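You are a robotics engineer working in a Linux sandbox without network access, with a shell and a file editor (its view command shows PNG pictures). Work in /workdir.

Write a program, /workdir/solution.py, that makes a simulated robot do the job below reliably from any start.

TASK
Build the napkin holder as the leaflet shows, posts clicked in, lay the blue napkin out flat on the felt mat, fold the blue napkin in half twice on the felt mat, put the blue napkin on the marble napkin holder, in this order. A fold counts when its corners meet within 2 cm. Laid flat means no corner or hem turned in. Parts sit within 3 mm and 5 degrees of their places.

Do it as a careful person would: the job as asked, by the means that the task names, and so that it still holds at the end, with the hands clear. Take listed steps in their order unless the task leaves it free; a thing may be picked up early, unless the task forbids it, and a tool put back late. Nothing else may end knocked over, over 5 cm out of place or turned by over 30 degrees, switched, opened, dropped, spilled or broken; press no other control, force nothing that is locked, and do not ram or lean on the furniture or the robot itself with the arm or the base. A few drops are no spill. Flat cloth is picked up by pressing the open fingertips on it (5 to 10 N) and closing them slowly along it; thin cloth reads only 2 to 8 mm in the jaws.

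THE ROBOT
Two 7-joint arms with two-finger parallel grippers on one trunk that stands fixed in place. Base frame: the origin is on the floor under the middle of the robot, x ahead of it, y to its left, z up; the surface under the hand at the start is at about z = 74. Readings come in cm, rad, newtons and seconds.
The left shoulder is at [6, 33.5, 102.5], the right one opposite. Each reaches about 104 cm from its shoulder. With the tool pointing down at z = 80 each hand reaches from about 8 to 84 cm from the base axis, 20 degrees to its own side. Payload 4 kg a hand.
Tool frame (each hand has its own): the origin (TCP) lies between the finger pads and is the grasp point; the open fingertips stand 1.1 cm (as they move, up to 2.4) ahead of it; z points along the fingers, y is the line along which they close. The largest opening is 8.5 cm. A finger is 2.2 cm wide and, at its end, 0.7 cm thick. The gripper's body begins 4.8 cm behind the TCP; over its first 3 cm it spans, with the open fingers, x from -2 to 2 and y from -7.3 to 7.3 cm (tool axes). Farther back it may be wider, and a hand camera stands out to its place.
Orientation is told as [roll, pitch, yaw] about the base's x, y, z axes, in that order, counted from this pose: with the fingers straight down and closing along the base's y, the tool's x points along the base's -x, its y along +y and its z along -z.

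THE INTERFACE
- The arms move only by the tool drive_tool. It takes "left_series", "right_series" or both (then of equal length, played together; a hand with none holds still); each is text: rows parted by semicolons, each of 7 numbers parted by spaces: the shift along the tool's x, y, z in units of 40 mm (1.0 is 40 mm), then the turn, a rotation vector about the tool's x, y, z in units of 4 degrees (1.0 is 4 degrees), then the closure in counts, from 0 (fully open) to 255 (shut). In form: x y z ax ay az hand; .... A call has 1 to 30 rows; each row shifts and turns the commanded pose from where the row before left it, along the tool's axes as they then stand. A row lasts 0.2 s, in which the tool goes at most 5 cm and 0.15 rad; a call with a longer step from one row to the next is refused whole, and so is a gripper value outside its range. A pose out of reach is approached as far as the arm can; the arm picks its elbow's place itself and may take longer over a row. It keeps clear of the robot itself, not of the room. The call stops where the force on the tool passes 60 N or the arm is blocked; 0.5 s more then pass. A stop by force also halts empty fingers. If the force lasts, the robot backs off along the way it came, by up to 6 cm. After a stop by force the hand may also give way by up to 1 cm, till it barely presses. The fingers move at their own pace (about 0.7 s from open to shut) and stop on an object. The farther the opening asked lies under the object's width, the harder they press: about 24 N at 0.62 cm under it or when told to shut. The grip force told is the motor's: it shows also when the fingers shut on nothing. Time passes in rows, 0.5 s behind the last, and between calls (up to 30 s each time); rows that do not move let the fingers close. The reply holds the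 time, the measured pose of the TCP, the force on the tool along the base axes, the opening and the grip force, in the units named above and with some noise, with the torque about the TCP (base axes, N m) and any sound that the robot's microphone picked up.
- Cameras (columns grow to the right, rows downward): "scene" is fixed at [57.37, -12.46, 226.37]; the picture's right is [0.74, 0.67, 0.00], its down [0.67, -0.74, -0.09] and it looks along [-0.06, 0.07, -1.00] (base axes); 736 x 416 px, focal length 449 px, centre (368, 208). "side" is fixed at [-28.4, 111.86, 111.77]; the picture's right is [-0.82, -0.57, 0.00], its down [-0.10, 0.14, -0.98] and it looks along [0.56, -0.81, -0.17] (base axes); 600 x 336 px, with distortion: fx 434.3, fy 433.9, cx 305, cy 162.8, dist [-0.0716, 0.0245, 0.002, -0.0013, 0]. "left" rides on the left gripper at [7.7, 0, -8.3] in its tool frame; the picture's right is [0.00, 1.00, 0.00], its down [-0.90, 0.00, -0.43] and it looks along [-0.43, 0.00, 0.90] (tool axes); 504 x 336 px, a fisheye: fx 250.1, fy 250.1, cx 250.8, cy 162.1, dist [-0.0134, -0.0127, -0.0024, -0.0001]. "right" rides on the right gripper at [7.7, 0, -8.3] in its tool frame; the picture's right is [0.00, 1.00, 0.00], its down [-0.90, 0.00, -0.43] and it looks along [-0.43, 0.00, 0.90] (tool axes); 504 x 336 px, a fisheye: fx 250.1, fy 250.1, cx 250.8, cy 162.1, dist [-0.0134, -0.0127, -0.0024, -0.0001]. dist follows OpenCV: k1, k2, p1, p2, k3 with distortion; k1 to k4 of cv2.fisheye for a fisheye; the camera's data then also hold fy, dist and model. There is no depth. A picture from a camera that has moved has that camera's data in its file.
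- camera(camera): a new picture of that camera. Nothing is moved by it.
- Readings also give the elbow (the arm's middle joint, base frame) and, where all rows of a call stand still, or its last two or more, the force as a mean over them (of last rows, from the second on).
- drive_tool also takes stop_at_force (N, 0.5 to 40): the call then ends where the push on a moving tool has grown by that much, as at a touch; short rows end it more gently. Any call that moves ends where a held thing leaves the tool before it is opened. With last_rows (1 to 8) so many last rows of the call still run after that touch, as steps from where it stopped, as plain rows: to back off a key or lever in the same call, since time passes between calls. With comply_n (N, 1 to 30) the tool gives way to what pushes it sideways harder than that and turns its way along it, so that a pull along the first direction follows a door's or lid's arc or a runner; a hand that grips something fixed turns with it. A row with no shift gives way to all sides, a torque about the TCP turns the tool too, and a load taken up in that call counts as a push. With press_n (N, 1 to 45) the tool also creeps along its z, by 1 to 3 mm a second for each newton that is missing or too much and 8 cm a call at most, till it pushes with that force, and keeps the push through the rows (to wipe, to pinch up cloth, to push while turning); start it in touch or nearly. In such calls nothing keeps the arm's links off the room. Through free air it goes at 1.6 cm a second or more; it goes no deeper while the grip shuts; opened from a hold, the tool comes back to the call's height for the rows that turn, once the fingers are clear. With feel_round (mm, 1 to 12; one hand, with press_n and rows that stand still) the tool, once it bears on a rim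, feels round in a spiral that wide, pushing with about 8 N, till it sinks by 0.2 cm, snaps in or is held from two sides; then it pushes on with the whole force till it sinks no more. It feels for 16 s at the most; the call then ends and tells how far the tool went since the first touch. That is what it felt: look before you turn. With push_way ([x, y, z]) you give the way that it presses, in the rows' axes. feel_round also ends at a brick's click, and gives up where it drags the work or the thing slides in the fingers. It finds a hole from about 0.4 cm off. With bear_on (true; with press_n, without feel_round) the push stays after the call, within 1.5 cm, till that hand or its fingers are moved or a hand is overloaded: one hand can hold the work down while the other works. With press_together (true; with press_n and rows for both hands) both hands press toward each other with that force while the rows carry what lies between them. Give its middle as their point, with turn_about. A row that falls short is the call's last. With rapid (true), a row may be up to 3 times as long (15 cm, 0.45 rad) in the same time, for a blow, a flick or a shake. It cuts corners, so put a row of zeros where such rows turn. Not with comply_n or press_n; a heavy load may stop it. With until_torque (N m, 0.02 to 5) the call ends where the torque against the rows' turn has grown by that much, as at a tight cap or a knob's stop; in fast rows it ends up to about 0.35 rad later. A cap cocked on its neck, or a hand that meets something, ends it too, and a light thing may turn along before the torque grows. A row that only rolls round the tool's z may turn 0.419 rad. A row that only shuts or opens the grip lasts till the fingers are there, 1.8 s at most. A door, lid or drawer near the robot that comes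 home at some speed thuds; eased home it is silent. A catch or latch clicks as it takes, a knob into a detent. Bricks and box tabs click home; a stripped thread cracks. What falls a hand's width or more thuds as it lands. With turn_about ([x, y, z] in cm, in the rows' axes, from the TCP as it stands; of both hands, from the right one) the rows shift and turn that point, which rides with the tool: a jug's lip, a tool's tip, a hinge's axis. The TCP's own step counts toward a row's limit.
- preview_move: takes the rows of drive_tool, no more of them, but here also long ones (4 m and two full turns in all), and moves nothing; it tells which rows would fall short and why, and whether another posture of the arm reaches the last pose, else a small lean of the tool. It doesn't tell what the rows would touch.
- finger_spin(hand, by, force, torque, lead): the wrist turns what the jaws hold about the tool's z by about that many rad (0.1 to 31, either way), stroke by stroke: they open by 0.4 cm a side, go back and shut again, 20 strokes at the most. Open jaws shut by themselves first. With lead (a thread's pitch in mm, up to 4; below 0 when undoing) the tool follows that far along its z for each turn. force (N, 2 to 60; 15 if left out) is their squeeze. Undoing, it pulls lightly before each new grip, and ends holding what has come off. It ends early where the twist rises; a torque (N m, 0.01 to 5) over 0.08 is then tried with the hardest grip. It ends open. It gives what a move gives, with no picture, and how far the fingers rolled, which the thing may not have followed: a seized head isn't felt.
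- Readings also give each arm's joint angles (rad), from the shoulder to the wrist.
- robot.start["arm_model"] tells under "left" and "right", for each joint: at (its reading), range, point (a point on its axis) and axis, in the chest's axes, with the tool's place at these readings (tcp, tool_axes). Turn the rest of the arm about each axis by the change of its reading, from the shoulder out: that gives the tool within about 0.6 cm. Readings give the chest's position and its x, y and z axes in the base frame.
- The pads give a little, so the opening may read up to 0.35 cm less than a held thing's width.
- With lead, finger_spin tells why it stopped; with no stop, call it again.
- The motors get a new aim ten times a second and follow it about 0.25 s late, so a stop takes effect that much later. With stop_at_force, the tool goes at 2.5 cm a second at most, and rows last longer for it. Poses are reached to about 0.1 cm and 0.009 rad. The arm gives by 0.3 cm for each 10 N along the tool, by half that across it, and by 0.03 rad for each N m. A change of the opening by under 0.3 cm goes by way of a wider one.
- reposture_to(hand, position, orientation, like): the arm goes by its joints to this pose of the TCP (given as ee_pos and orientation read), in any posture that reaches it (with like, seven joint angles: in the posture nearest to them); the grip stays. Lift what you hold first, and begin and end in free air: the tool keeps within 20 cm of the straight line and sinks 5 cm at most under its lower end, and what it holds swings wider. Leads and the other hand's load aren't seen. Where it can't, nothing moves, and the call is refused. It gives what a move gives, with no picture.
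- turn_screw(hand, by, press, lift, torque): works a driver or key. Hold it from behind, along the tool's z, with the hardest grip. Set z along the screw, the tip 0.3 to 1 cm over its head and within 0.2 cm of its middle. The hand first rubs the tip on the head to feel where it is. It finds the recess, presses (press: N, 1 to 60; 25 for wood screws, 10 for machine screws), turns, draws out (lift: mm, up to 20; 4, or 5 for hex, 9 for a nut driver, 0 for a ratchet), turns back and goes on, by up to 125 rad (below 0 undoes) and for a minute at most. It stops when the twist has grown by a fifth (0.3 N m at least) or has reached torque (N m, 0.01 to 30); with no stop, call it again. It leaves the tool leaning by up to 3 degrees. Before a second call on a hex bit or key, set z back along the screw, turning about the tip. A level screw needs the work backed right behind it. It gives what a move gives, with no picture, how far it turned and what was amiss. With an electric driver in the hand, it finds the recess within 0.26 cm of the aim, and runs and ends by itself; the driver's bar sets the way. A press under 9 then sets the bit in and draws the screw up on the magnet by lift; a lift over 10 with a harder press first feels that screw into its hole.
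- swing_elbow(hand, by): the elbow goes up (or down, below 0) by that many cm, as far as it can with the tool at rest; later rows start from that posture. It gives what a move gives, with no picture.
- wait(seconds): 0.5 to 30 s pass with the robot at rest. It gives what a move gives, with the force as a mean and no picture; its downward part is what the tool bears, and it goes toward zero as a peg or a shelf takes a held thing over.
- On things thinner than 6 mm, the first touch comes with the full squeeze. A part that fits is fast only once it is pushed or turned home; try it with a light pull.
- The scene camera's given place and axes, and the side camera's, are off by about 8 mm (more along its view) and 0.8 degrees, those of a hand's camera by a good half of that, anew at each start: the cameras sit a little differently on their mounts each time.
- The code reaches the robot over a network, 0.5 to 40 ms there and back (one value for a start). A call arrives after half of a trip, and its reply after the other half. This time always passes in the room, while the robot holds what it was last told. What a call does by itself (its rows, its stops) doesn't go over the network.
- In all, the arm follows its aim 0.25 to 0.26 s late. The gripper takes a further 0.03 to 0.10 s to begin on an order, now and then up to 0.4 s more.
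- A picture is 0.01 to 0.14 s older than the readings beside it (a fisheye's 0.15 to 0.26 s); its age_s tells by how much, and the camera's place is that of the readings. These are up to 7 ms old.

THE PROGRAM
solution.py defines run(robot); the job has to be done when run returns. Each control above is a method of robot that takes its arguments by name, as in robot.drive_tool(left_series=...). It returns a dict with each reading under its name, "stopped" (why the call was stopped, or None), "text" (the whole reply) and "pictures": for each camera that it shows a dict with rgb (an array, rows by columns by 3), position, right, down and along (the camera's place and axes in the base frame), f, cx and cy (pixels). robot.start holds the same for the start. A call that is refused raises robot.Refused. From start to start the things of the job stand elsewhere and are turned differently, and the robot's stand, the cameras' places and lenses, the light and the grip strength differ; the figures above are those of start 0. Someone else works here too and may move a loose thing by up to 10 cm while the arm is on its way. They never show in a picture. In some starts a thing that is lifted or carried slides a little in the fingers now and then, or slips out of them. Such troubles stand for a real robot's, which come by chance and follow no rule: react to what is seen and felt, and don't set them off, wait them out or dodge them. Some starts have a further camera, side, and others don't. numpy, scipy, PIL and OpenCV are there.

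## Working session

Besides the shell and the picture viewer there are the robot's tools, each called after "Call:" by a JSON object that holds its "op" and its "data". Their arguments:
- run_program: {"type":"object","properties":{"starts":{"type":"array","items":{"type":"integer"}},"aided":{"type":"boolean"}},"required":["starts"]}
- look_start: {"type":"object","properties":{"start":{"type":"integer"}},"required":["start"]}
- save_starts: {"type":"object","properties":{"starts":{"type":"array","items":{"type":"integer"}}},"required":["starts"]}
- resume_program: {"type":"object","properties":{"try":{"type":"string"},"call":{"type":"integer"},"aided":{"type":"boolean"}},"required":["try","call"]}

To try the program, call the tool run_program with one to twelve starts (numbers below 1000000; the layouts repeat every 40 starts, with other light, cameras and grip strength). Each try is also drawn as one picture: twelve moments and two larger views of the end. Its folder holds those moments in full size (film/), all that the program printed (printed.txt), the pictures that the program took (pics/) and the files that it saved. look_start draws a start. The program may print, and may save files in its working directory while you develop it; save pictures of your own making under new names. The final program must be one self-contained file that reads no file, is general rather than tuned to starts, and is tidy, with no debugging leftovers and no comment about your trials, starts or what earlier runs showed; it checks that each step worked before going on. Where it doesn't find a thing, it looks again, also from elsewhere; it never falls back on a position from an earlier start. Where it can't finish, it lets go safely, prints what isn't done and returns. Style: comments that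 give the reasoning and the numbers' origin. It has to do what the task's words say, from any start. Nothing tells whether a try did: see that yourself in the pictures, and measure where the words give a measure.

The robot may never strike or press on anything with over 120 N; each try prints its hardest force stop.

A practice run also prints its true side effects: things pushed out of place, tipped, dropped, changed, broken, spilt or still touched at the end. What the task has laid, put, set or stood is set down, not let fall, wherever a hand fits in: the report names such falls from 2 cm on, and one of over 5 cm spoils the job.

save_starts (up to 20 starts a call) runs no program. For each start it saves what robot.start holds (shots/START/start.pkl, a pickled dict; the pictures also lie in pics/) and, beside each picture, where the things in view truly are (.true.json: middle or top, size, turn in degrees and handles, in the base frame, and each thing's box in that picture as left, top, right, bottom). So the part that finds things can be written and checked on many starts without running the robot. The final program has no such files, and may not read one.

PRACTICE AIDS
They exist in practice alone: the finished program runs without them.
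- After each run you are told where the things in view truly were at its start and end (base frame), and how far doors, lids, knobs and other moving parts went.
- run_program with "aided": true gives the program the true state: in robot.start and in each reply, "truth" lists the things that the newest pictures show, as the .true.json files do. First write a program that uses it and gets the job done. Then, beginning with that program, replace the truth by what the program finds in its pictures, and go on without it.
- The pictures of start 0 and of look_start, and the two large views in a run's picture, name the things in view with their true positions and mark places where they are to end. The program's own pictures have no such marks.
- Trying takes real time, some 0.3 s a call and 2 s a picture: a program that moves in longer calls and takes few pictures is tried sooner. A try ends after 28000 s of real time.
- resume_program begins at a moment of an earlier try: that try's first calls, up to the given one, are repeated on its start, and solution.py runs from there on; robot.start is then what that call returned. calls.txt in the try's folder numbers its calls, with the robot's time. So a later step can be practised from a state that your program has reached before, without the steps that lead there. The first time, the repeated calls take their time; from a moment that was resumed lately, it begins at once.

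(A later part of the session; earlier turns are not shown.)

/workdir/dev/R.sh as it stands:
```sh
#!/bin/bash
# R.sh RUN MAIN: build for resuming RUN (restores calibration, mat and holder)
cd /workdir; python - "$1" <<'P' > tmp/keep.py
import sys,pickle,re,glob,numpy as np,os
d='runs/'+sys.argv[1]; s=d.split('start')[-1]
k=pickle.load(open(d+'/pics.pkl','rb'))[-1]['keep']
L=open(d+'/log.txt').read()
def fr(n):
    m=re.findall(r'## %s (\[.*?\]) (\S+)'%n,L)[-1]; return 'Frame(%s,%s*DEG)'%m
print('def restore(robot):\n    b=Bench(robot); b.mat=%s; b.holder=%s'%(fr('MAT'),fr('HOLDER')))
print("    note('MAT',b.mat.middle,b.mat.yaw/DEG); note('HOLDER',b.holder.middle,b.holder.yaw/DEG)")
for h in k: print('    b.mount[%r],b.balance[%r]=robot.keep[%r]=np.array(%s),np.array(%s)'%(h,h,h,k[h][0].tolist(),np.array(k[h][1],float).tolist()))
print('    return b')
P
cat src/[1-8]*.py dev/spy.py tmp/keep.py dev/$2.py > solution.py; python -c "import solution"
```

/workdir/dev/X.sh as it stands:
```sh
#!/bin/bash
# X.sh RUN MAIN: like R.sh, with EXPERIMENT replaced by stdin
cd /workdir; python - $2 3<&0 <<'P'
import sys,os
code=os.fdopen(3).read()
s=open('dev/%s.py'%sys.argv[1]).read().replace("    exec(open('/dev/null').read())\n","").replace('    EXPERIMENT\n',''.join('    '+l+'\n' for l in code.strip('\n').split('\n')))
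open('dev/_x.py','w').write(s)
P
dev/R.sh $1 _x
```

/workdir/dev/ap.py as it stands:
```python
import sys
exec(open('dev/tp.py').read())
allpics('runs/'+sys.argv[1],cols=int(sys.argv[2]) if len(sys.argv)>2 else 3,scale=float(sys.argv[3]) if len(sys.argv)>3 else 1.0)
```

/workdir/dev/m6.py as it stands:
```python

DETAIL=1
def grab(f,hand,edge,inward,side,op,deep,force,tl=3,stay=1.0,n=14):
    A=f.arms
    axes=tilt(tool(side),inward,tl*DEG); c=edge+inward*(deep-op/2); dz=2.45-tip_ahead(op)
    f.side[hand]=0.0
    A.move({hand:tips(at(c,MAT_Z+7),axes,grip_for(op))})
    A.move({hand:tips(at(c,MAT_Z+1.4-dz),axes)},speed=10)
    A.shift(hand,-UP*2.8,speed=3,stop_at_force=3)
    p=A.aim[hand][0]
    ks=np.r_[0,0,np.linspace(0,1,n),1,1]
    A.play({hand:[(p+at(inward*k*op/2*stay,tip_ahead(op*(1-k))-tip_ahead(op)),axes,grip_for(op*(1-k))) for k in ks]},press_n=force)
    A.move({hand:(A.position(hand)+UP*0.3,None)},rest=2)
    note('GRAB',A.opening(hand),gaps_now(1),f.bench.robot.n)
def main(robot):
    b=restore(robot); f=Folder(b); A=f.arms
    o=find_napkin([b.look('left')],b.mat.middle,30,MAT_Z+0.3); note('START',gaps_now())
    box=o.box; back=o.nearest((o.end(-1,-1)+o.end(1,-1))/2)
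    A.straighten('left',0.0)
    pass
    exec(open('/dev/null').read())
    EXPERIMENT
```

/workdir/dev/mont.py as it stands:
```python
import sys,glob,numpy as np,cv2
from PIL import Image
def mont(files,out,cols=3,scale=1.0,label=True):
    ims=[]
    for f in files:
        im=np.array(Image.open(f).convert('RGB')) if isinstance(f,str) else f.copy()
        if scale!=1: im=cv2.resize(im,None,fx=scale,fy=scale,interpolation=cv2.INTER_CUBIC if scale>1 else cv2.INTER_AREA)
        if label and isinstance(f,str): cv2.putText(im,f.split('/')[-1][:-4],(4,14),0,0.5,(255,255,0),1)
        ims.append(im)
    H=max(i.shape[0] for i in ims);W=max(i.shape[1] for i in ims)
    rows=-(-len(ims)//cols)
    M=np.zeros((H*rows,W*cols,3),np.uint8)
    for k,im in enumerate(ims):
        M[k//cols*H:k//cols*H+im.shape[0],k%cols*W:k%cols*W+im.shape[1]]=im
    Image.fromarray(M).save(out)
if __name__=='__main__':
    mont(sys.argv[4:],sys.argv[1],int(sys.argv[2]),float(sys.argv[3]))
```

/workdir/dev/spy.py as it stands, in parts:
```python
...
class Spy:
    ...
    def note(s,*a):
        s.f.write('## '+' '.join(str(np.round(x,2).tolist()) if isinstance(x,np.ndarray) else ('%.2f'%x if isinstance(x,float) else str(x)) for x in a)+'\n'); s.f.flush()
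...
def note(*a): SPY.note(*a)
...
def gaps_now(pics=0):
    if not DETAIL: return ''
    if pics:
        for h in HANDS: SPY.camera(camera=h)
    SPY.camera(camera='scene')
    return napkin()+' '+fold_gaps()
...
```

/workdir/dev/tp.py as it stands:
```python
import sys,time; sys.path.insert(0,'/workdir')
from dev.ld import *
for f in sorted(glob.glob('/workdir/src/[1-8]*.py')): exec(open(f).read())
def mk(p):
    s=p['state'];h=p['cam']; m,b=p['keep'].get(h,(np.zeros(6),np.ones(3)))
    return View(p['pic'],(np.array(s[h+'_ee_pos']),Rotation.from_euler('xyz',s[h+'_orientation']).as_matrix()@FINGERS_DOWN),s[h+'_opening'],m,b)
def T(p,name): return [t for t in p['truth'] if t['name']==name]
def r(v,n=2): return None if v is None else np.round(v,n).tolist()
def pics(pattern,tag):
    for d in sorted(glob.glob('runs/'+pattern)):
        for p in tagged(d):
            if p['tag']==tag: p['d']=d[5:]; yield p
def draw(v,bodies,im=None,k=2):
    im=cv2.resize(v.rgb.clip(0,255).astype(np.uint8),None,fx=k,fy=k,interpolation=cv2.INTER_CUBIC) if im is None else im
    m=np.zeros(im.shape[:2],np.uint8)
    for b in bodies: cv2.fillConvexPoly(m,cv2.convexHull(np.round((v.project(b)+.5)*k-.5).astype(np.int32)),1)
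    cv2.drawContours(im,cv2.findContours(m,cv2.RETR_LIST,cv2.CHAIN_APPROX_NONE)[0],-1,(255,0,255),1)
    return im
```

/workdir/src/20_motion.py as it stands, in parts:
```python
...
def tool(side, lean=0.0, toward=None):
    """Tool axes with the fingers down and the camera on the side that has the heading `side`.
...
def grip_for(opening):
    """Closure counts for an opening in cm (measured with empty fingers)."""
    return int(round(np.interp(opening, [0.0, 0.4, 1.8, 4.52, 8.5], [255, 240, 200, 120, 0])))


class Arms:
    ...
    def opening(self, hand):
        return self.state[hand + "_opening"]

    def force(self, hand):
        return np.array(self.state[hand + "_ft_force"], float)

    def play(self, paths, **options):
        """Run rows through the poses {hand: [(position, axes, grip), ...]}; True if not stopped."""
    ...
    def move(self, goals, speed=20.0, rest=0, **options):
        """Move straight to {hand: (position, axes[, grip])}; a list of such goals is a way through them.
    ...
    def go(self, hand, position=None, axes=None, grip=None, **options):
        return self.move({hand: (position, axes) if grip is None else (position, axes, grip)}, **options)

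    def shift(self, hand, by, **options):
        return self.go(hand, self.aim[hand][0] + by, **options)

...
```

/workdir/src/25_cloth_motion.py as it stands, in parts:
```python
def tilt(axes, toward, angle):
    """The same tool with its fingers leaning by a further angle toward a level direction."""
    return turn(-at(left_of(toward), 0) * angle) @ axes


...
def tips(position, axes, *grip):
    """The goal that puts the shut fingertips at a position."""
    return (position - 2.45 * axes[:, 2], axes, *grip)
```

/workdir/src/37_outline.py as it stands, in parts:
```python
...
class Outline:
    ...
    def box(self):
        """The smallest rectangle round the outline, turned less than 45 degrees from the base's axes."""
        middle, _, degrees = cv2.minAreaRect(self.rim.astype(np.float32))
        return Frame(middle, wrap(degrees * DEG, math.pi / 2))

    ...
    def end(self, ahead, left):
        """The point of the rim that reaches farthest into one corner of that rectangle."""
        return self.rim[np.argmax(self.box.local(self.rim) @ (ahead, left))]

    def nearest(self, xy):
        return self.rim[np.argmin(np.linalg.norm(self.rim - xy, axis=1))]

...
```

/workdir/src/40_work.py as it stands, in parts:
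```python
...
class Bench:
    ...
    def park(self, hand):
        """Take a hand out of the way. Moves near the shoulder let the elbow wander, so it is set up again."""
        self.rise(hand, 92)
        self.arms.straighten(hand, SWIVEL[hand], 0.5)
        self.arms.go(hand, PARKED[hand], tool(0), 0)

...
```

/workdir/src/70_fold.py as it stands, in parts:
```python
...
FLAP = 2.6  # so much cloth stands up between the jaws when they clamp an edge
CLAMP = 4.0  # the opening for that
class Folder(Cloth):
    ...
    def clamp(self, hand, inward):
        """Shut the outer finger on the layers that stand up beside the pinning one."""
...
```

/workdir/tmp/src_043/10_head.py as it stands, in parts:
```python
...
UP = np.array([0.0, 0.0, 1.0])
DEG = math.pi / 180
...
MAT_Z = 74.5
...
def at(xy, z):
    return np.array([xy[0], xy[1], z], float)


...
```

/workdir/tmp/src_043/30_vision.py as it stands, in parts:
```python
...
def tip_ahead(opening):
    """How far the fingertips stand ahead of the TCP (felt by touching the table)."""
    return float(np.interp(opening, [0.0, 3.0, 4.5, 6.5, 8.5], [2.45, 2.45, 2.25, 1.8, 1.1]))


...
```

```bash
cd /workdir; grep -v -e LOOK -e 'pic#' runs/055_start3/log.txt | cut -c1-170; python dev/ap.py 055_start3 4 0.75
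```

```text
## MAT [47.81, 1.98] -0.10
## HOLDER [43.39, -34.9] -0.24
1 587.6 (1) wait {'seconds': 0.5} | L [43.83, 12.45, 93.94] [0.0, 19.9, 179.9] F[0.4, 0.0, 0.2] o8.46/0 e20,143 q0.9,-0.1,0.6,-0.4 | R [29.88, -33.84, 103.82] [-0.2, 0.0,
## START T[[43.2, 21.2, 74.7], [43.3, 20.8, 74.6], [43.3, 20.3, 75.5], [43.6, 20.9, 75.0]] 0.26 gaps[0.4, 0.5, 0.6, 0.8, 1.0, 1.2]
4 590.7 (4) repos  | L [43.86, 12.45, 93.94] [0.1, 19.7, 179.9] F[0.4, -0.6, 0.5] o8.46/0 e27,143 q0.0,0.3,0.6,-0.9 
5 594.0 (5) drive  | R [62.04, -8.19, 94.88] [0.2, 34.8, -80.1] F[-1.0, -0.4, 0.3] o8.54/0 e-31,132 q-0.1,-0.6,1.3,1.8 
6 595.9 (7) drive  | L [45.33, 19.44, 83.95] [2.9, 0.2, -131.8] F[0.5, -0.7, -0.2] o7.02/0 e26,140 q0.1,-0.1,0.6,-1.1 
7 597.2 (7) drive  | L [45.34, 19.51, 77.64] [2.8, 0.3, -131.8] F[0.6, -0.9, 0.1] o7.02/0 e24,136 q0.1,-0.1,0.5,-1.1 
8 598.6 (11) drive {'stop_at_force': 3} | L [45.33, 19.44, 76.32] [2.8, 0.3, -131.8] F[-0.8, -0.1, 2.5] o7.02/0 e25,135 q0.1,-0.1,0.4,-1.0 stopped in row 4 (left hand): F
9 602.8 (32) drive {'press_n': 8} | L [47.87, 17.21, 77.08] [3.2, 0.0, -131.8] F[-1.9, 1.7, 8.7] o0.35/22 e23,135 q0.1,-0.1,0.5,-1.1 
10 603.9 (36) drive  | L [47.9, 17.15, 77.29] [3.2, 0.0, -131.8] F[-0.6, 1.0, 1.5] o0.34/22 e23,135 q0.1,-0.1,0.5,-1.1 
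## GRAB 0.34 T[[47.9, 17.2, 76.0], [47.6, 16.7, 74.8], [47.5, 17.1, 79.0], [47.7, 17.0, 76.7]] 0.23 gaps[0.8, 1.3, 1.9, 2.3, 3.0, 4.2] 13
14 606.1 (48) drive  | L [47.88, 17.09, 83.36] [3.2, 0.0, -131.8] F[1.0, 0.1, -0.6] o0.34/22 e24,138 q0.1,-0.1,0.7,-1.1 
## UP 0.34 T[[47.9, 17.1, 82.1], [47.6, 16.6, 80.8], [47.5, 17.0, 85.1], [47.7, 17.0, 82.8]] 0.21 gaps[0.7, 1.4, 2.0, 2.3, 3.0, 4.3]
18 609.3 (65) drive  | L [52.46, 13.26, 103.11] [3.1, 0.0, -131.8] F[-0.9, 0.2, -0.6] o0.34/22 e25,141 q0.1,-0.1,1.3,-1.2 
## HANG 0.34 T[[52.5, 13.3, 101.8], [52.2, 12.8, 100.6], [52.1, 13.2, 104.9], [52.3, 13.2, 102.5]] 0.09 gaps[0.7, 1.3, 1.9, 2.4, 3.1, 4.3]
22 614.1 (88) drive  | L [44.34, 20.47, 77.7] [3.2, 0.0, -131.8] F[0.3, -0.5, 1.6] o0.35/22 e26,136 q0.1,-0.1,0.4,-1.0 
## DOWN 0.35 T[[44.4, 20.5, 76.4], [44.1, 20.0, 75.2], [44.0, 20.4, 79.5], [44.2, 20.4, 77.1]] 0.22 gaps[0.7, 1.3, 1.9, 2.4, 3.1, 4.3]
26 616.5 (96) drive  | L [41.65, 22.82, 77.7] [3.2, -0.1, -131.9] F[0.4, -0.1, 0.5] o7.01/0 e27,138 q0.0,-0.1,0.4,-1.0 
## OPEN T[[41.9, 22.6, 75.0], [42.4, 21.4, 74.5], [40.9, 23.1, 76.8], [42.1, 22.4, 75.6]] 0.24 gaps[0.7, 1.4, 1.5, 1.8, 2.1, 3.2]
30 618.1 (99) drive  | L [41.7, 22.88, 87.59] [3.3, 0.0, -131.9] F[-0.2, 0.3, -0.1] o7.01/0 e29,142 q0.1,-0.1,0.7,-1.0 
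## END T[[41.9, 22.6, 75.0], [42.4, 21.4, 74.5], [40.9, 23.1, 76.8], [42.1, 22.4, 75.6]] 0.24 gaps[0.7, 1.4, 1.5, 1.8, 2.1, 3.2]
```

View /workdir/tmp/a.png

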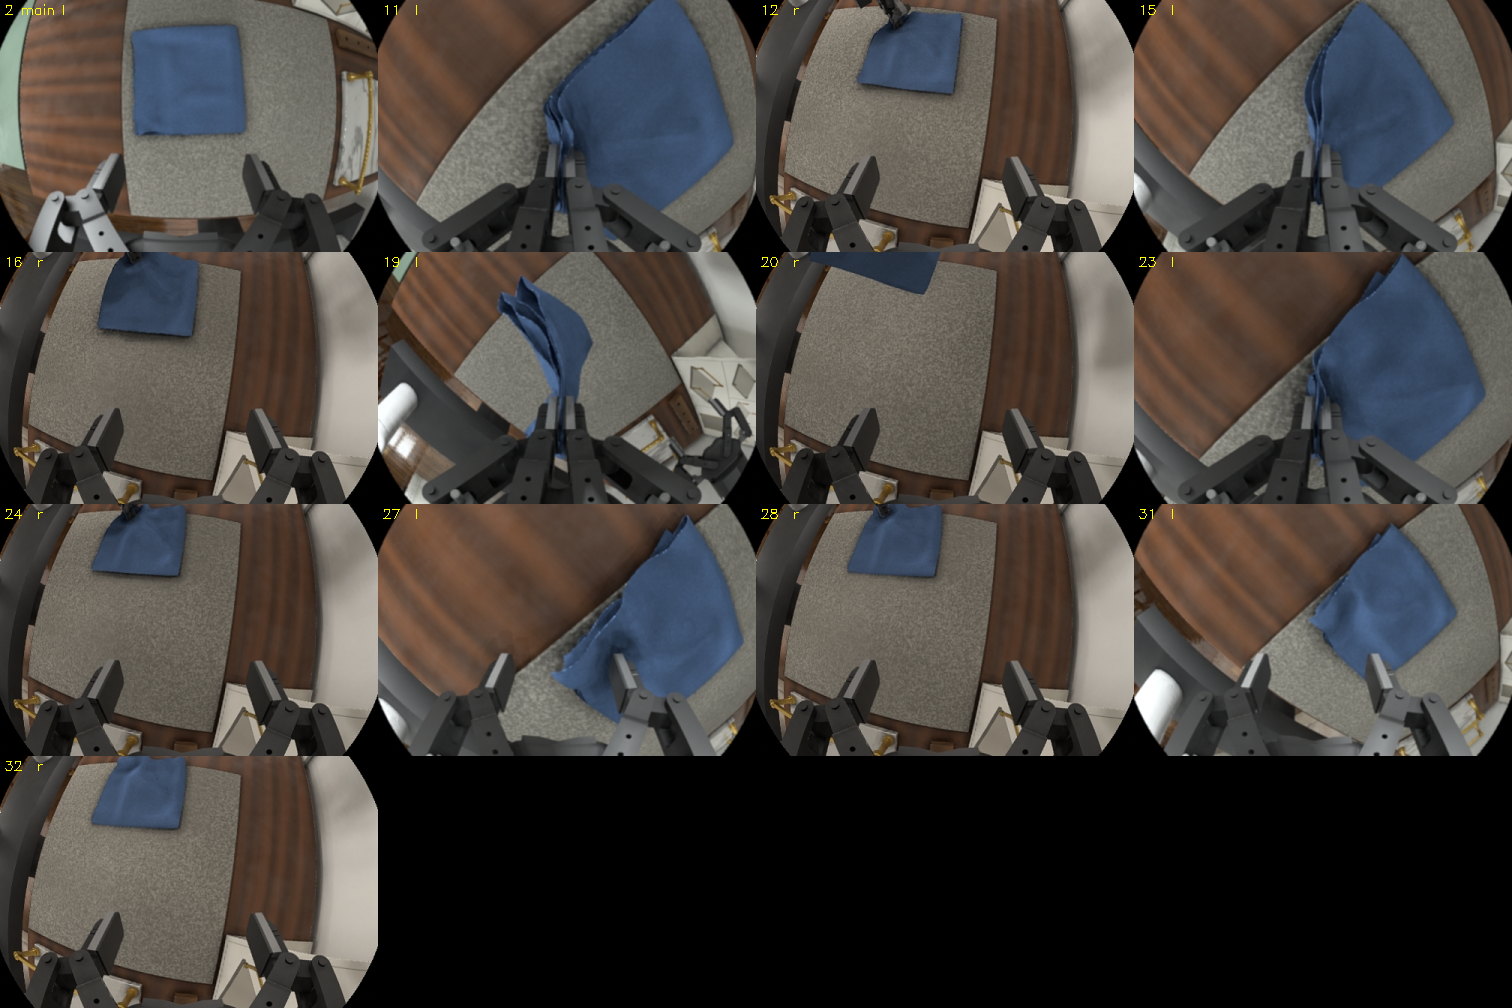

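```bash
cd /workdir && python - <<'E'
s=open('dev/m6.py').read()
s=s.replace("def main(robot):",'''def thumb(f,hand,edge,inward,side,deep,force,lift=35,bite=0.5,gap=1.0,look=1):
    A=f.arms; op=deep+gap; a0=math.atan2(0.4,op)
    f.side[hand]=0.0
    def pose(pin,ang,o):
        ax=tilt(tool(side),inward,ang); y=ax[:,1]*np.sign(ax[:2,1]@inward)
        return pin-y*o/2-ax[:,2]*tip_ahead(o),ax,grip_for(o)
    pin=at(edge+inward*deep,MAT_Z+0.4)
    A.move({hand:pose(pin+UP*6,a0,op)}); A.move({hand:pose(pin+UP*1.2,a0,op)},speed=10)
    A.shift(hand,-UP*2.5,speed=3,stop_at_force=3)
    A.go(hand,rest=3,press_n=force,bear_on=True)
    z=A.aim[hand][0][2]-pose(pin,a0,op)[0][2]; pin=pin+UP*z; note('PIN',pin,A.force(hand))
    o1=deep-bite
    P=[pose(pin,a0,o) for o in (op-(op-o1)/3,op-(op-o1)*2/3,o1,o1)]
    # tilted, the inner finger bears on its outer edge
    P+=[pose(pin+UP*0.7*math.sin(max(0,k*lift*DEG-a0)),a0-k*lift*DEG,o1-(0.4 if k>0.5 else 0)) for k in np.linspace(0,1,9)[1:]]
    A.play({hand:P+P[-1:]*2})
    if look: note('LIFTED',A.force(hand),gaps_now(1))
    o2=o1-0.4
    A.play({hand:[pose(pin+UP*(0.7*math.sin(max(0,(1-k)*lift*DEG-a0))+0.35*k*k),a0*(1-k)-(1-k)*lift*DEG,o2*(1-k)) for k in np.r_[np.linspace(0,1,8)[1:],1,1,1]]})
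    note('GRAB',A.opening(hand),A.force(hand),gaps_now(1),f.bench.robot.n)
def main(robot):''')
s=s.replace("    pass\n","    A.go('left',[40,14,90],tool(-40*DEG,35*DEG),0)\n")
open('dev/m6.py','w').write(s)
E
dev/X.sh 048_start3 m6 <<'E'
thumb(f,'right',back,box.left,box.yaw,4.0,10)
A.shift('right',UP*4,speed=5,rest=2); note('UP',A.opening('right'),gaps_now(0))
A.shift('right',at(-box.left*10,-2),speed=8,rest=2); note('DRAG',A.opening('right'),gaps_now(1))
E
```

```text
(no output)
```

Call:
{"op": "resume_program", "data": {"try": "048_start3", "call": 388, "aided": true}}

```text
start 3: the program ran to its end; ended at 602 s after 14 calls; force stops 0; side effects: nh napkin is still touched; picture: runs/056_start3/film.png
truly, at the start (base frame, cm): brass rail middle [42.4, 4.8, 75.0], turned 21.0 degrees; brass rail middle [46.8, -6.3, 75.0], turned 9.0 degrees; brass post middle [65.0, -24.4, 78.3], turned 93.0 degrees; brass post middle [65.2, -29.9, 78.3], turned 93.0 degrees; brass post middle [65.4, -35.4, 78.3], turned 93.0 degrees; brass post middle [65.7, -40.9, 78.3], turned 93.0 degrees; blue napkin middle [44.2, 38.3, 76.4], its own corners [[38.2, 38.1, 74.5], [45.7, 27.9, 74.2], [41.2, 33.4, 80.0], [39.7, 52.3, 74.1]], 17% lying open; felt mat top [47.8, 2.0, 74.5], turned -90.0 degrees; marble napkin holder top [43.5, -35.0, 75.5], turned -90.0 degrees; napkin holder middle [43.5, -35.0, 75.4], turned -90.0 degrees; post block middle [65.3, -32.6, 74.8], turned 3.0 degrees; napkin holder leaflet middle [79.1, -31.0, 87.3], turned -90.0 degrees
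truly, at the end (base frame, cm): brass rail middle [43.4, -23.3, 82.3], turned 0.0 degrees; brass rail middle [43.6, -46.7, 82.3], turned 0.0 degrees; brass post middle [31.8, -46.7, 79.5], turned 27.0 degrees; brass post middle [31.8, -23.3, 79.5], turned 28.0 degrees; brass post middle [55.2, -23.3, 79.5], turned 93.0 degrees; brass post middle [55.2, -46.7, 79.5], turned 93.0 degrees; blue napkin middle [52.1, 12.5, 74.8], its own corners [[43.2, 21.2, 74.7], [43.3, 20.8, 74.6], [43.2, 20.4, 75.4], [43.6, 21.0, 74.9]], 26% lying open; felt mat top [47.8, 2.0, 74.5], turned -90.0 degrees; marble napkin holder top [43.5, -35.0, 75.5], turned -90.0 degrees; post block middle [65.1, -32.7, 74.8], turned 3.0 degrees; napkin holder middle [43.5, -35.0, 75.4], turned -90.0 degrees; napkin holder leaflet middle [79.1, -31.0, 87.3], turned -90.0 degrees
self.robot.drive_tool(
                 ~~~~~~~~~~~~~~~~~~~~~^
        **{hand + "_series": ";".join(rows[first:last]) for hand, rows in series.items()}, **options)
        ^^^^^^^^^^^^^^^^^^^^^^^^^^^^^^^^^^^^^^^^^^^^^^^^^^^^^^^^^^^^^^^^^^^^^^^^^^^^^^^^^^^^^^^^^^^^^
  File "solution.py", line 1796, in call
    try: r=fn(**kw)
           ~~^^^^^^
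           ~~~~~~~~~~~~^^
Refused: row 1 steps farther than a row can; nothing moved
```

```bash
cd /workdir; grep -v -e LOOK -e 'pic#' runs/056_start3/log.txt | cut -c1-170| tail -n +6; python dev/ap.py 056_start3 3 1.0
```

```text
5 592.5 (5) drive  | L [40.01, 14.01, 89.96] [-0.2, 35.4, 139.8] F[-0.8, 0.3, 0.2] o8.53/0 e35,143 q-0.6,0.3,-0.2,-0.0 
6 595.8 (7) drive  | R [53.1, 4.25, 82.8] [-4.5, -0.1, -177.3] F[0.1, 0.4, 0.5] o5.00/0 e-14,130 q0.1,-0.1,1.0,-0.5 
7 596.9 (8) drive  | R [53.06, 4.31, 78.12] [-4.6, 0.0, -177.3] F[0.7, -0.2, -0.7] o5.00/0 e-13,128 q0.0,-0.1,0.9,-0.5 
8 598.3 (10) drive {'stop_at_force': 3} | R [53.03, 4.27, 76.81] [-4.5, 0.0, -177.3] F[0.1, 0.6, 0.3] o5.04/0 e-12,127 q0.0,-0.1,0.9,-0.5 stopped in row 4 (right hand): F
9 599.6 (14) drive {'press_n': 10, 'bear_on': True} | R [53.03, 4.35, 76.77] [-4.2, 0.1, -177.4] F[-3.4, -1.4, 8.8] o5.15/2 e-13,127 q0.0,-0.1,0.9,-0.5 
## PIN [52.8, 7.14, 74.57] [-3.4, -1.4, 8.8]
10 601.7 (22) drive  | R [52.91, 5.67, 77.28] [5.5, 0.1, -176.4] F[-0.2, 0.6, 0.9] o3.45/0 e-8,125 q0.1,-0.0,1.1,-0.6 stopped in row 8 (right hand): the held thing left t
## LIFTED [-0.2, 0.6, 0.9] T[[43.2, 21.2, 74.7], [43.3, 20.8, 74.6], [43.2, 20.4, 75.4], [43.6, 21.0, 74.9]] 0.26 gaps[0.4, 0.5, 0.5, 0.9, 0.9, 1.1]
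## REFUSED drive_tool row 1 steps farther than a row can; nothing moved
## Traceback (most recent call last):
  File "solution.py", line 1824, in run
    try: main(s)
         ~~~~^^^
  File "solution.py", line 1903, in main
    thumb(f,'right',back,box.left,box.yaw,4.0,10)
    ~~~~~^^^^^^^^^^^^^^^^^^^^^^^^^^^^^^^^^^^^^^^^
  File "solution.py", line 1895, in thumb
    A.play({hand:[pose(pin+UP*(0.7*math.sin(max(0,(1-k)*lift*DEG-a0))+0.35*k*k),a0*(1-k)-(1-k)*lift*DEG,o2*(1-k)) for k in np.r_[np.linspace(0,1,8)[1:],1,1,1]]})
    ~~~~~~^^^^^^^^^^^^^^^^^^^^^^^^^^^^^^^^^^^^^^^^^^^^^^^^^^^^^^^^^^^^^^^^^^^^^^^^^^^^^^^^^^^^^^^^^^^^^^^^^^^^^^^^^^^^^^^^^^^^^^^^^^^^^^^^^^^^^^^^^^^^^^^^^^^^^^^
  File "solution.py", line 169, in play
    self.state = self.robot.drive_tool(
                 ~~~~~~~~~~~~~~~~~~~~~^
        **{hand + "_series": ";".join(rows[first:last]) for hand, rows in series.items()}, **options)
        ^^^^^^^^^^^^^^^^^^^^^^^^^^^^^^^^^^^^^^^^^^^^^^^^^^^^^^^^^^^^^^^^^^^^^^^^^^^^^^^^^^^^^^^^^^^^^
  File "solution.py", line 1796, in call
    try: r=fn(**kw)
           ~~^^^^^^
           ~~~~~~~~~~~~^^
Refused: row 1 steps farther than a row can; nothing moved
```

View /workdir/tmp/a.png

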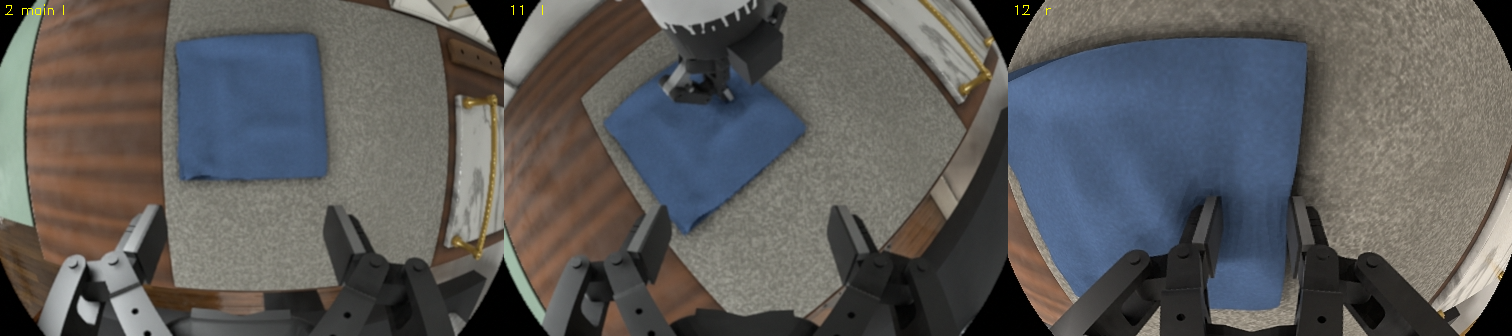

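```bash
cd /workdir && python - <<'E'
s=open('dev/m6.py').read()
i=s.index("def thumb"); j=s.index("def main")
s=s[:i]+'''def through(A,hand,P,**kw):
    """Play poses; go on after a stop for a thing that left the tool."""
    while P:
        a0=A.aim[hand][0].copy()
        if A.play({hand:P},**kw): return
        import re
        k=int(re.search(r'row (\\d+)',A.state['text'].split('stopped in')[1]).group(1))
        note('RESUME',k); P=P[max(k-1,1):]
def thumb(f,hand,edge,inward,side,deep,force,steps,gap=1.0,look=()):
    A=f.arms; op=deep+gap; a0=math.atan2(0.3,op)
    f.side[hand]=0.0
    def pose(pin,ang,o,dz=0):
        ax=tilt(tool(side),inward,ang); y=ax[:,1]*np.sign(ax[:2,1]@inward)
        return pin+UP*(dz+0.55*math.sin(max(0,-ang)))-y*o/2-ax[:,2]*tip_ahead(o),ax,grip_for(o)
    pin=at(edge+inward*deep,MAT_Z+0.3)
    A.move({hand:pose(pin+UP*6,a0,op)}); A.move({hand:pose(pin+UP*1.2,a0,op)},speed=10)
    A.shift(hand,-UP*2.5,speed=3,stop_at_force=3)
    A.go(hand,rest=3,press_n=force,bear_on=True)
    z=A.aim[hand][0][2]-pose(pin,a0,op)[0][2]; pin=pin+UP*z; note('PIN',pin,A.force(hand))
    last=(a0/DEG,op,0)
    for n,(ang,o,dz,rows) in enumerate(steps):
        P=[pose(pin,(last[0]+(ang-last[0])*k)*DEG,last[1]+(o-last[1])*k,last[2]+(dz-last[2])*k) for k in np.linspace(0,1,rows+1)[1:]]
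        through(A,hand,P+P[-1:]*(2 if n in look else 0)); last=(ang,o,dz)
        if n in look: note('STEP',n,A.force(hand),gaps_now(1))
    A.go(hand,rest=2)
    note('GRAB',A.opening(hand),A.force(hand),gaps_now(1),f.bench.robot.n)
'''+s[j:]
s=s.replace("A.go('left',[40,14,90],tool(-40*DEG,35*DEG),0)","A.go('left',[44,26,90],tool(-70*DEG,35*DEG),0)")
open('dev/m6.py','w').write(s)
E
dev/X.sh 048_start3 m6 <<'E'
thumb(f,'right',back,box.left,box.yaw,4.5,12,[(3,3.8,0,4),(-15,3.0,-0.05,3),(-30,2.4,-0.1,2),(0,0,0.4,7)],look=(0,1,2))
A.shift('right',UP*4,speed=5,rest=2); note('UP',A.opening('right'),gaps_now(0))
A.shift('right',at(-box.left*10,-2),speed=8,rest=2); note('DRAG',A.opening('right'),gaps_now(1))
E
```

```text
(no output)
```

Call:
{"op": "resume_program", "data": {"try": "048_start3", "call": 388, "aided": true}}

```text
start 3: the program ran to its end; ended at 613 s after 32 calls; force stops 0; side effects: nh napkin is still touched; picture: runs/057_start3/film.png
truly, at the start (base frame, cm): brass rail middle [42.4, 4.8, 75.0], turned 21.0 degrees; brass rail middle [46.8, -6.3, 75.0], turned 9.0 degrees; brass post middle [65.0, -24.4, 78.3], turned 93.0 degrees; brass post middle [65.2, -29.9, 78.3], turned 93.0 degrees; brass post middle [65.4, -35.4, 78.3], turned 93.0 degrees; brass post middle [65.7, -40.9, 78.3], turned 93.0 degrees; blue napkin middle [44.2, 38.3, 76.4], its own corners [[38.2, 38.1, 74.5], [45.7, 27.9, 74.2], [41.2, 33.4, 80.0], [39.7, 52.3, 74.1]], 17% lying open; felt mat top [47.8, 2.0, 74.5], turned -90.0 degrees; marble napkin holder top [43.5, -35.0, 75.5], turned -90.0 degrees; napkin holder middle [43.5, -35.0, 75.4], turned -90.0 degrees; post block middle [65.3, -32.6, 74.8], turned 3.0 degrees; napkin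 holder leaflet middle [79.1, -31.0, 87.3], turned -90.0 degrees
truly, at the end (base frame, cm): brass rail middle [43.4, -23.3, 82.3], turned 0.0 degrees; brass rail middle [43.6, -46.7, 82.3], turned 0.0 degrees; brass post middle [31.8, -46.7, 79.5], turned 27.0 degrees; brass post middle [31.8, -23.3, 79.5], turned 28.0 degrees; brass post middle [55.2, -23.3, 79.5], turned 93.0 degrees; brass post middle [55.2, -46.7, 79.5], turned 93.0 degrees; blue napkin middle [52.9, 4.5, 75.2], its own corners [[44.4, 14.6, 74.8], [44.4, 14.3, 74.7], [44.0, 10.5, 75.2], [45.3, 12.7, 74.8]], 24% lying open; felt mat top [47.8, 2.0, 74.5], turned -90.0 degrees; marble napkin holder top [43.5, -35.0, 75.5], turned -90.0 degrees; post block middle [65.1, -32.7, 74.8], turned 3.0 degrees; napkin holder middle [43.5, -35.0, 75.4], turned -90.0 degrees; napkin holder leaflet middle [79.1, -31.0, 87.3], turned -90.0 degrees
```

```bash
cd /workdir; grep -v -e LOOK -e 'pic#' runs/057_start3/log.txt | cut -c1-170| tail -n +9; python - <<'E'
exec(open('dev/tp.py').read())
import inspect; print(inspect.getsource(load)[:600]); print(inspect.getsource(mont)[:900])
E
cat dev/ld.py | sed -n 1,47p | grep -n "def "; python dev/ap.py 057_start3 4 0.75
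```

```text
8 599.6 (11) drive {'stop_at_force': 3} | R [53.01, 4.64, 76.65] [-2.8, 0.0, -177.1] F[0.0, 0.4, 0.3] o5.55/0 e-12,127 q0.0,-0.1,0.9,-0.5 stopped in row 5 (right hand): F
9 600.9 (15) drive {'press_n': 12, 'bear_on': True} | R [53.03, 4.62, 76.57] [-2.5, 0.1, -177.1] F[-4.5, -2.1, 11.6] o5.68/3 e-12,127 q0.0,-0.1,0.9,-0.5 
## PIN [52.77, 7.64, 74.35] [-4.5, -2.1, 11.6]
10 602.6 (21) drive  | R [53.11, 4.99, 76.84] [-3.0, 0.2, -177.3] F[0.3, -7.6, 11.4] o4.04/5 e-12,127 q0.0,-0.1,0.9,-0.5 
## STEP 0 [0.3, -7.6, 11.4] T[[43.2, 21.2, 74.7], [43.3, 20.8, 74.6], [43.2, 19.8, 75.3], [43.6, 20.9, 75.0]] 0.26 gaps[0.4, 0.5, 0.6, 1.2, 1.2, 1.5]
14 604.2 (30) drive  | R [52.95, 6.76, 77.23] [14.2, 0.3, -177.0] F[0.6, -0.1, 5.5] o3.17/1 e-4,120 q0.2,0.0,1.3,-0.7 
## STEP 1 [0.6, -0.1, 5.5] T[[43.2, 21.2, 74.7], [43.3, 20.8, 74.6], [43.2, 19.8, 75.3], [43.6, 20.9, 75.0]] 0.25 gaps[0.4, 0.5, 0.6, 1.2, 1.2, 1.5]
18 605.8 (39) drive  | R [52.76, 7.86, 77.16] [29.2, -0.1, -177.0] F[1.1, 0.6, 3.5] o2.56/0 e-0,110 q0.3,0.1,1.8,-0.8 
## STEP 2 [1.1, 0.6, 3.5] T[[43.2, 21.2, 74.7], [43.2, 20.7, 74.6], [43.2, 19.8, 75.3], [43.6, 20.9, 74.9]] 0.24 gaps[0.5, 0.5, 0.5, 1.1, 1.2, 1.5]
22 607.8 (51) drive  | R [52.89, 7.39, 77.24] [-0.1, 0.1, -177.1] F[0.2, -2.9, 6.5] o0.56/3 e-9,125 q0.1,-0.1,1.0,-0.6 
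23 608.9 (55) drive  | R [52.89, 7.38, 77.24] [-0.2, 0.1, -177.1] F[1.3, -3.3, 6.4] o0.56/3 e-9,125 q0.1,-0.1,1.0,-0.6 
## GRAB 0.56 [1.3, -3.3, 6.4] T[[43.2, 21.2, 74.7], [43.2, 20.8, 74.6], [43.0, 20.0, 75.3], [43.6, 20.9, 74.9]] 0.23 gaps[0.4, 0.5, 0.5, 1.1, 1.2, 1.4] 26
27 610.7 (64) drive  | R [52.8, 7.58, 80.81] [-0.7, -0.2, -177.1] F[0.5, 0.3, -0.6] o0.26/22 e-11,127 q0.1,-0.1,1.1,-0.6 
## UP 0.26 T[[43.2, 21.2, 74.7], [43.2, 20.7, 74.6], [42.9, 19.4, 75.2], [43.6, 20.8, 74.9]] 0.22 gaps[0.5, 0.5, 0.6, 1.5, 1.6, 1.9]
29 613.1 (75) drive  | R [53.34, -2.35, 78.87] [-0.7, -0.2, -177.1] F[0.9, 1.6, -0.8] o0.26/22 e-16,130 q0.1,-0.1,0.9,-0.5 
## DRAG 0.26 T[[44.4, 14.6, 74.8], [44.4, 14.3, 74.7], [44.0, 10.5, 75.2], [45.3, 12.7, 74.8]] 0.24 gaps[0.3, 1.8, 2.1, 2.6, 3.9, 4.1]
def load(d):
    P=pickle.load(open(d+'/pics.pkl','rb'))
    for p in P:
        p['rgb']=cv2.imdecode(p['rgb'],1); p['pic']['rgb']=p['rgb']
    return P

def mont(files,out,cols=3,scale=1.0,label=True):
    ims=[]
    for f in files:
        im=np.array(Image.open(f).convert('RGB')) if isinstance(f,str) else f.copy()
        if scale!=1: im=cv2.resize(im,None,fx=scale,fy=scale,interpolation=cv2.INTER_CUBIC if scale>1 else cv2.INTER_AREA)
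        if label and isinstance(f,str): cv2.putText(im,f.split('/')[-1][:-4],(4,14),0,0.5,(255,255,0),1)
        ims.append(im)
    H=max(i.shape[0] for i in ims);W=max(i.shape[1] for i in ims)
    rows=-(-len(ims)//cols)
    M=np.zeros((H*rows,W*cols,3),np.uint8)
    for k,im in enumerate(ims):
        M[k//cols*H:k//cols*H+im.shape[0],k%cols*W:k%cols*W+im.shape[1]]=im
    Image.fromarray(M).save(out)

4:def load(d):
9:def show(d,ns,out='tmp/a.png',cols=3,scale=1,crop=None):
19:def tags(d):
25:def tagged(d):
29:def sheet(dirs,want,out='tmp/a.png',scale=0.62,cols=None):
41:def allpics(d,out='tmp/a.png',cols=4,scale=0.85,skip=('x',),crop=None):
```

View /workdir/tmp/a.png

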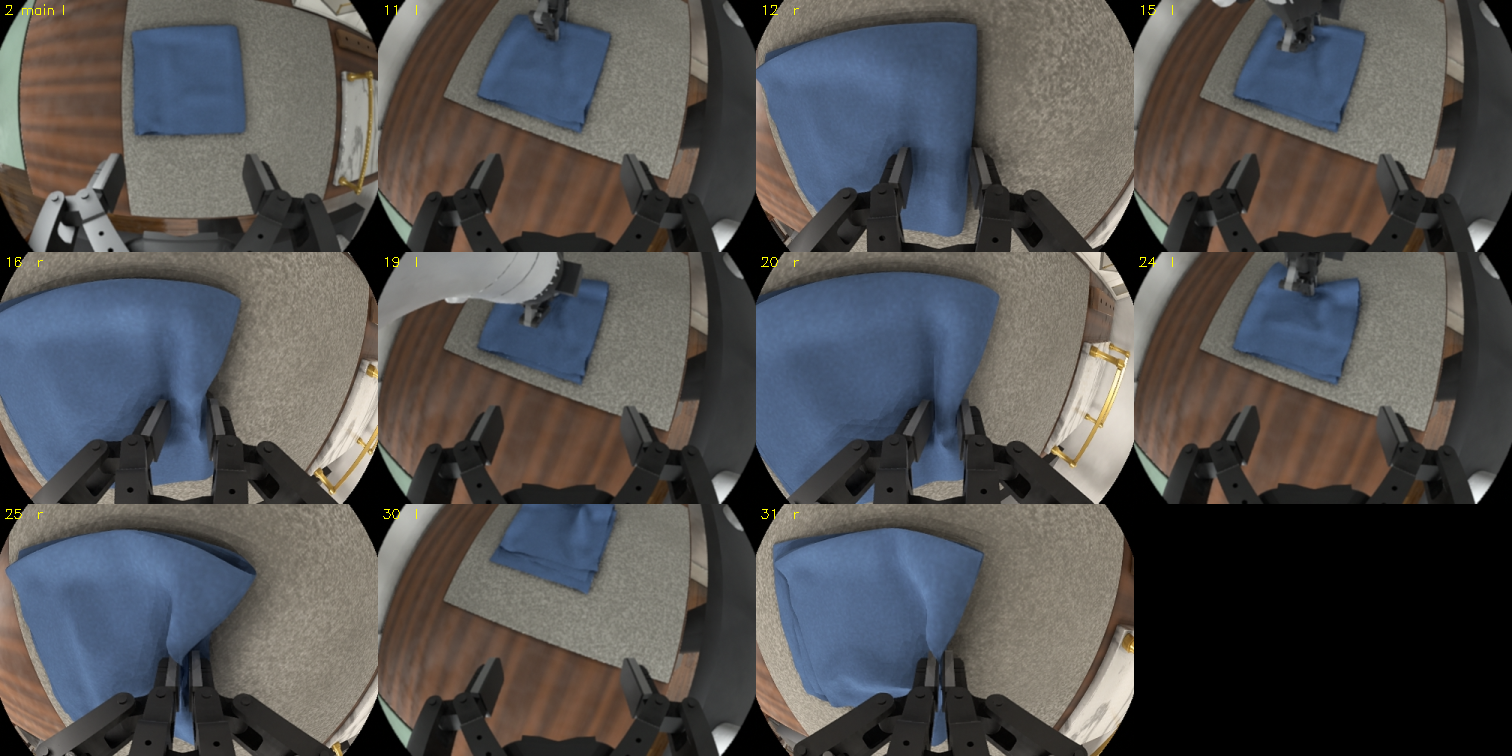

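```bash
cd /workdir && python - <<'E'
s=open('dev/m6.py').read()
s=s.replace("def grab(f,hand,edge,inward,side,op,deep,force,tl=3,stay=1.0,n=14):","def grab(f,hand,edge,inward,side,op,deep,force,tl=3,stay=1.0,n=14,lean=0):").replace("axes=tilt(tool(side),inward,tl*DEG); c=edge","axes=tilt(tool(side,lean*DEG),inward,tl*DEG); c=edge")
s=s.replace("p+at(inward*k*op/2*stay,tip_ahead(op*(1-k))-tip_ahead(op))","p+at(inward*k*op/2*stay,0)-axes[:,2]*(tip_ahead(op*(1-k))-tip_ahead(op))")
s=s.replace("    A.move({hand:tips(at(c,MAT_Z+7),axes,grip_for(op))})\n    A.move({hand:tips(at(c,MAT_Z+1.4-dz),axes)},speed=10)","    A.move({hand:tips(at(c,MAT_Z+7)+axes[:,2]*dz,axes,grip_for(op))})\n    A.move({hand:tips(at(c,MAT_Z+1.6)+axes[:,2]*dz,axes)},speed=10)")
s=s.replace("    A.go('left',[44,26,90],tool(-70*DEG,35*DEG),0)\n","    near=o.nearest(o.end(-1,-1)+box.ahead*2.0)\n")
open('dev/m6.py','w').write(s)
E
dev/X.sh 048_start3 m6 <<'E'
A.go('left',*tips(at(near+box.left*2.5,MAT_Z+8),tool(box.yaw+math.pi,-25*DEG),grip_for(7)))
ax=tool(box.yaw,-5*DEG)
A.go('right',*tips(at(back-box.left*12+box.ahead*3,MAT_Z+14),ax,grip_for(CLAMP)))
f.pin('right',back+box.left*FLAP+box.ahead*0.5,ax,box.left)
grab(f,'left',near,box.left,box.yaw+math.pi,7.0,6.0,8,lean=-25)
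A.shift('left',at(box.left*0.5+box.ahead*1.0,3.5),speed=5,rest=2); note('RAISED',gaps_now(1))
f.clamp('right',box.left)
note('CLAMP',gaps_now(1))
p,a=A.aim['left']
A.play({'left':[(p+at(-box.left*k*2.5,-2.5*k),a,grip_for(1.2+5*k)) for k in np.linspace(0,1,6)[1:]]}); del f.side['left']
A.shift('left',at(box.left*4-box.ahead*3,8),speed=12); b.park('left'); note('FREE',gaps_now(1),robot.n)
A.shift('right',at(-box.left*10,1.3),speed=8,rest=2); note('DRAG',A.opening('right'),gaps_now(1))
E
```

```text
(no output)
```

Call:
{"op": "resume_program", "data": {"try": "048_start3", "call": 388, "aided": true}}

```text
start 3: the program ran to its end; ended at 631 s after 39 calls; force stops 0; side effects: nh napkin is still touched; picture: runs/058_start3/film.png
truly, at the start (base frame, cm): brass rail middle [42.4, 4.8, 75.0], turned 21.0 degrees; brass rail middle [46.8, -6.3, 75.0], turned 9.0 degrees; brass post middle [65.0, -24.4, 78.3], turned 93.0 degrees; brass post middle [65.2, -29.9, 78.3], turned 93.0 degrees; brass post middle [65.4, -35.4, 78.3], turned 93.0 degrees; brass post middle [65.7, -40.9, 78.3], turned 93.0 degrees; blue napkin middle [44.2, 38.3, 76.4], its own corners [[38.2, 38.1, 74.5], [45.7, 27.9, 74.2], [41.2, 33.4, 80.0], [39.7, 52.3, 74.1]], 17% lying open; felt mat top [47.8, 2.0, 74.5], turned -90.0 degrees; marble napkin holder top [43.5, -35.0, 75.5], turned -90.0 degrees; napkin holder middle [43.5, -35.0, 75.4], turned -90.0 degrees; post block middle [65.3, -32.6, 74.8], turned 3.0 degrees; napkin holder leaflet middle [79.1, -31.0, 87.3], turned -90.0 degrees
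truly, at the end (base frame, cm): brass rail middle [43.4, -23.3, 82.3], turned 0.0 degrees; brass rail middle [43.6, -46.7, 82.3], turned 0.0 degrees; brass post middle [31.8, -46.7, 79.5], turned 27.0 degrees; brass post middle [31.8, -23.3, 79.5], turned 28.0 degrees; brass post middle [55.2, -23.3, 79.5], turned 93.0 degrees; blue napkin middle [51.9, 3.5, 75.2], its own corners [[43.8, 13.1, 74.7], [43.7, 12.8, 74.6], [42.9, 10.7, 75.1], [44.4, 12.8, 75.0]], 23% lying open; felt mat top [47.8, 2.0, 74.5], turned -90.0 degrees; marble napkin holder top [43.5, -35.0, 75.5], turned -90.0 degrees; post block middle [65.1, -32.7, 74.8], turned 3.0 degrees; napkin holder middle [43.5, -35.0, 75.4], turned -90.0 degrees; napkin holder leaflet middle [79.1, -31.0, 87.3], turned -90.0 degrees; brass band middle [46.0, 74.0, 74.6], turned -90.0 degrees
```

```bash
cd /workdir; grep -v -e LOOK -e 'pic#' runs/058_start3/log.txt | cut -c1-170| tail -n +11; python dev/ap.py 058_start3 4 0.75
```

```text
10 604.1 (16) drive {'press_n': 5, 'bear_on': True} | R [53.69, 3.94, 77.12] [2.8, -5.1, -177.2] F[-1.1, 0.3, 5.0] o4.05/1 e-10,124 q0.1,-0.1,1.1,-0.5 
11 604.8 (18) drive  | L [45.24, 4.89, 82.92] [3.4, -25.2, 1.8] F[0.0, 0.0, -0.3] o7.02/0 e20,137 q-0.4,1.2,0.7,1.2 
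12 605.9 (22) drive  | L [45.13, 4.95, 77.49] [3.4, -25.2, 1.8] F[0.9, 0.1, -0.5] o7.02/0 e17,134 q-0.3,1.4,0.6,1.0 
13 607.2 (25) drive {'stop_at_force': 3} | L [45.1, 4.94, 76.63] [3.3, -25.2, 1.8] F[-0.2, 0.2, 0.8] o7.02/1 e16,133 q-0.3,1.4,0.6,1.0 stopped in row 3 (left hand): FORCE
14 611.3 (42) drive {'press_n': 8} | L [44.97, 7.95, 77.35] [2.8, -25.2, 1.6] F[2.2, -4.2, 8.7] o1.06/22 e18,134 q-0.3,1.5,0.5,0.9 
15 612.4 (46) drive  | L [44.93, 8.24, 77.45] [3.0, -24.8, 1.8] F[2.8, -1.8, 0.5] o1.06/21 e18,134 q-0.3,1.5,0.5,1.0 
## GRAB 1.06 T[[43.3, 21.2, 74.7], [43.3, 20.8, 74.6], [43.2, 20.0, 75.4], [43.8, 21.0, 75.0]] 0.23 gaps[0.4, 0.6, 0.7, 1.1, 1.2, 1.4] 18
19 614.2 (58) drive  | L [45.81, 8.8, 80.79] [3.1, -24.5, 1.9] F[3.5, -1.9, -3.7] o1.06/22 e21,136 q-0.3,1.3,0.6,1.2 
## RAISED T[[43.4, 21.3, 74.6], [43.3, 20.8, 74.6], [43.2, 20.2, 75.3], [43.9, 21.1, 74.9]] 0.22 gaps[0.5, 0.6, 0.7, 0.9, 1.2, 1.3]
23 616.9 (73) drive  | R [53.53, 5.83, 77.3] [2.9, -5.2, -177.3] F[-0.7, -1.8, 3.7] o0.78/3 e-9,123 q0.1,-0.1,1.2,-0.6 
## SHUT 1.07 0.78 T[[43.4, 21.5, 74.6], [43.3, 20.9, 74.6], [43.2, 20.3, 75.3], [43.9, 21.3, 74.9]] 0.21 gaps[0.6, 0.6, 0.8, 0.9, 1.3, 1.4]
## CLAMP T[[43.4, 21.5, 74.6], [43.3, 20.9, 74.6], [43.2, 20.3, 75.3], [43.9, 21.3, 74.9]] 0.21 gaps[0.6, 0.6, 0.8, 0.9, 1.3, 1.4]
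28 618.5 (85) drive  | L [46.07, 6.51, 78.39] [3.3, -24.9, 1.9] F[0.7, -0.1, 0.0] o6.20/0 e18,134 q-0.3,1.3,0.6,1.1 
29 620.0 (92) drive  | L [42.72, 10.36, 86.53] [3.2, -24.9, 1.9] F[0.7, -0.1, -0.3] o6.20/0 e25,140 q-0.4,1.1,0.6,1.3 
30 620.9 (96) drive  | L [42.72, 10.35, 92.06] [3.2, -24.9, 1.9] F[-0.2, 0.4, -0.5] o6.20/0 e28,142 q-0.5,0.9,0.7,1.6 
31 623.0 (105) repos  | L [42.75, 10.32, 92.04] [3.3, -24.9, 1.8] F[0.2, -0.7, 1.0] o6.20/0 e25,143 q-0.0,0.7,0.6,1.8 
32 627.9 (127) drive  | L [38.03, 44.17, 106.06] [0.2, -0.1, 179.9] F[-0.2, 0.0, 0.3] o8.53/0 e33,144 q0.5,-0.0,1.3,0.4 
## FREE T[[43.4, 21.6, 74.6], [43.3, 20.9, 74.6], [43.1, 20.8, 75.3], [43.9, 21.6, 74.9]] 0.22 gaps[0.6, 0.7, 0.7, 1.0, 1.1, 1.2] 35
36 631.0 (143) drive  | R [54.02, -4.08, 78.34] [2.9, -5.3, -177.2] F[0.0, 0.5, 0.0] o0.33/18 e-14,128 q0.1,-0.1,1.1,-0.4 
## DRAG 0.33 T[[43.8, 13.1, 74.7], [43.7, 12.8, 74.6], [42.9, 10.7, 75.1], [44.4, 12.8, 75.0]] 0.23 gaps[0.3, 0.7, 0.8, 2.3, 2.6, 2.6]
```

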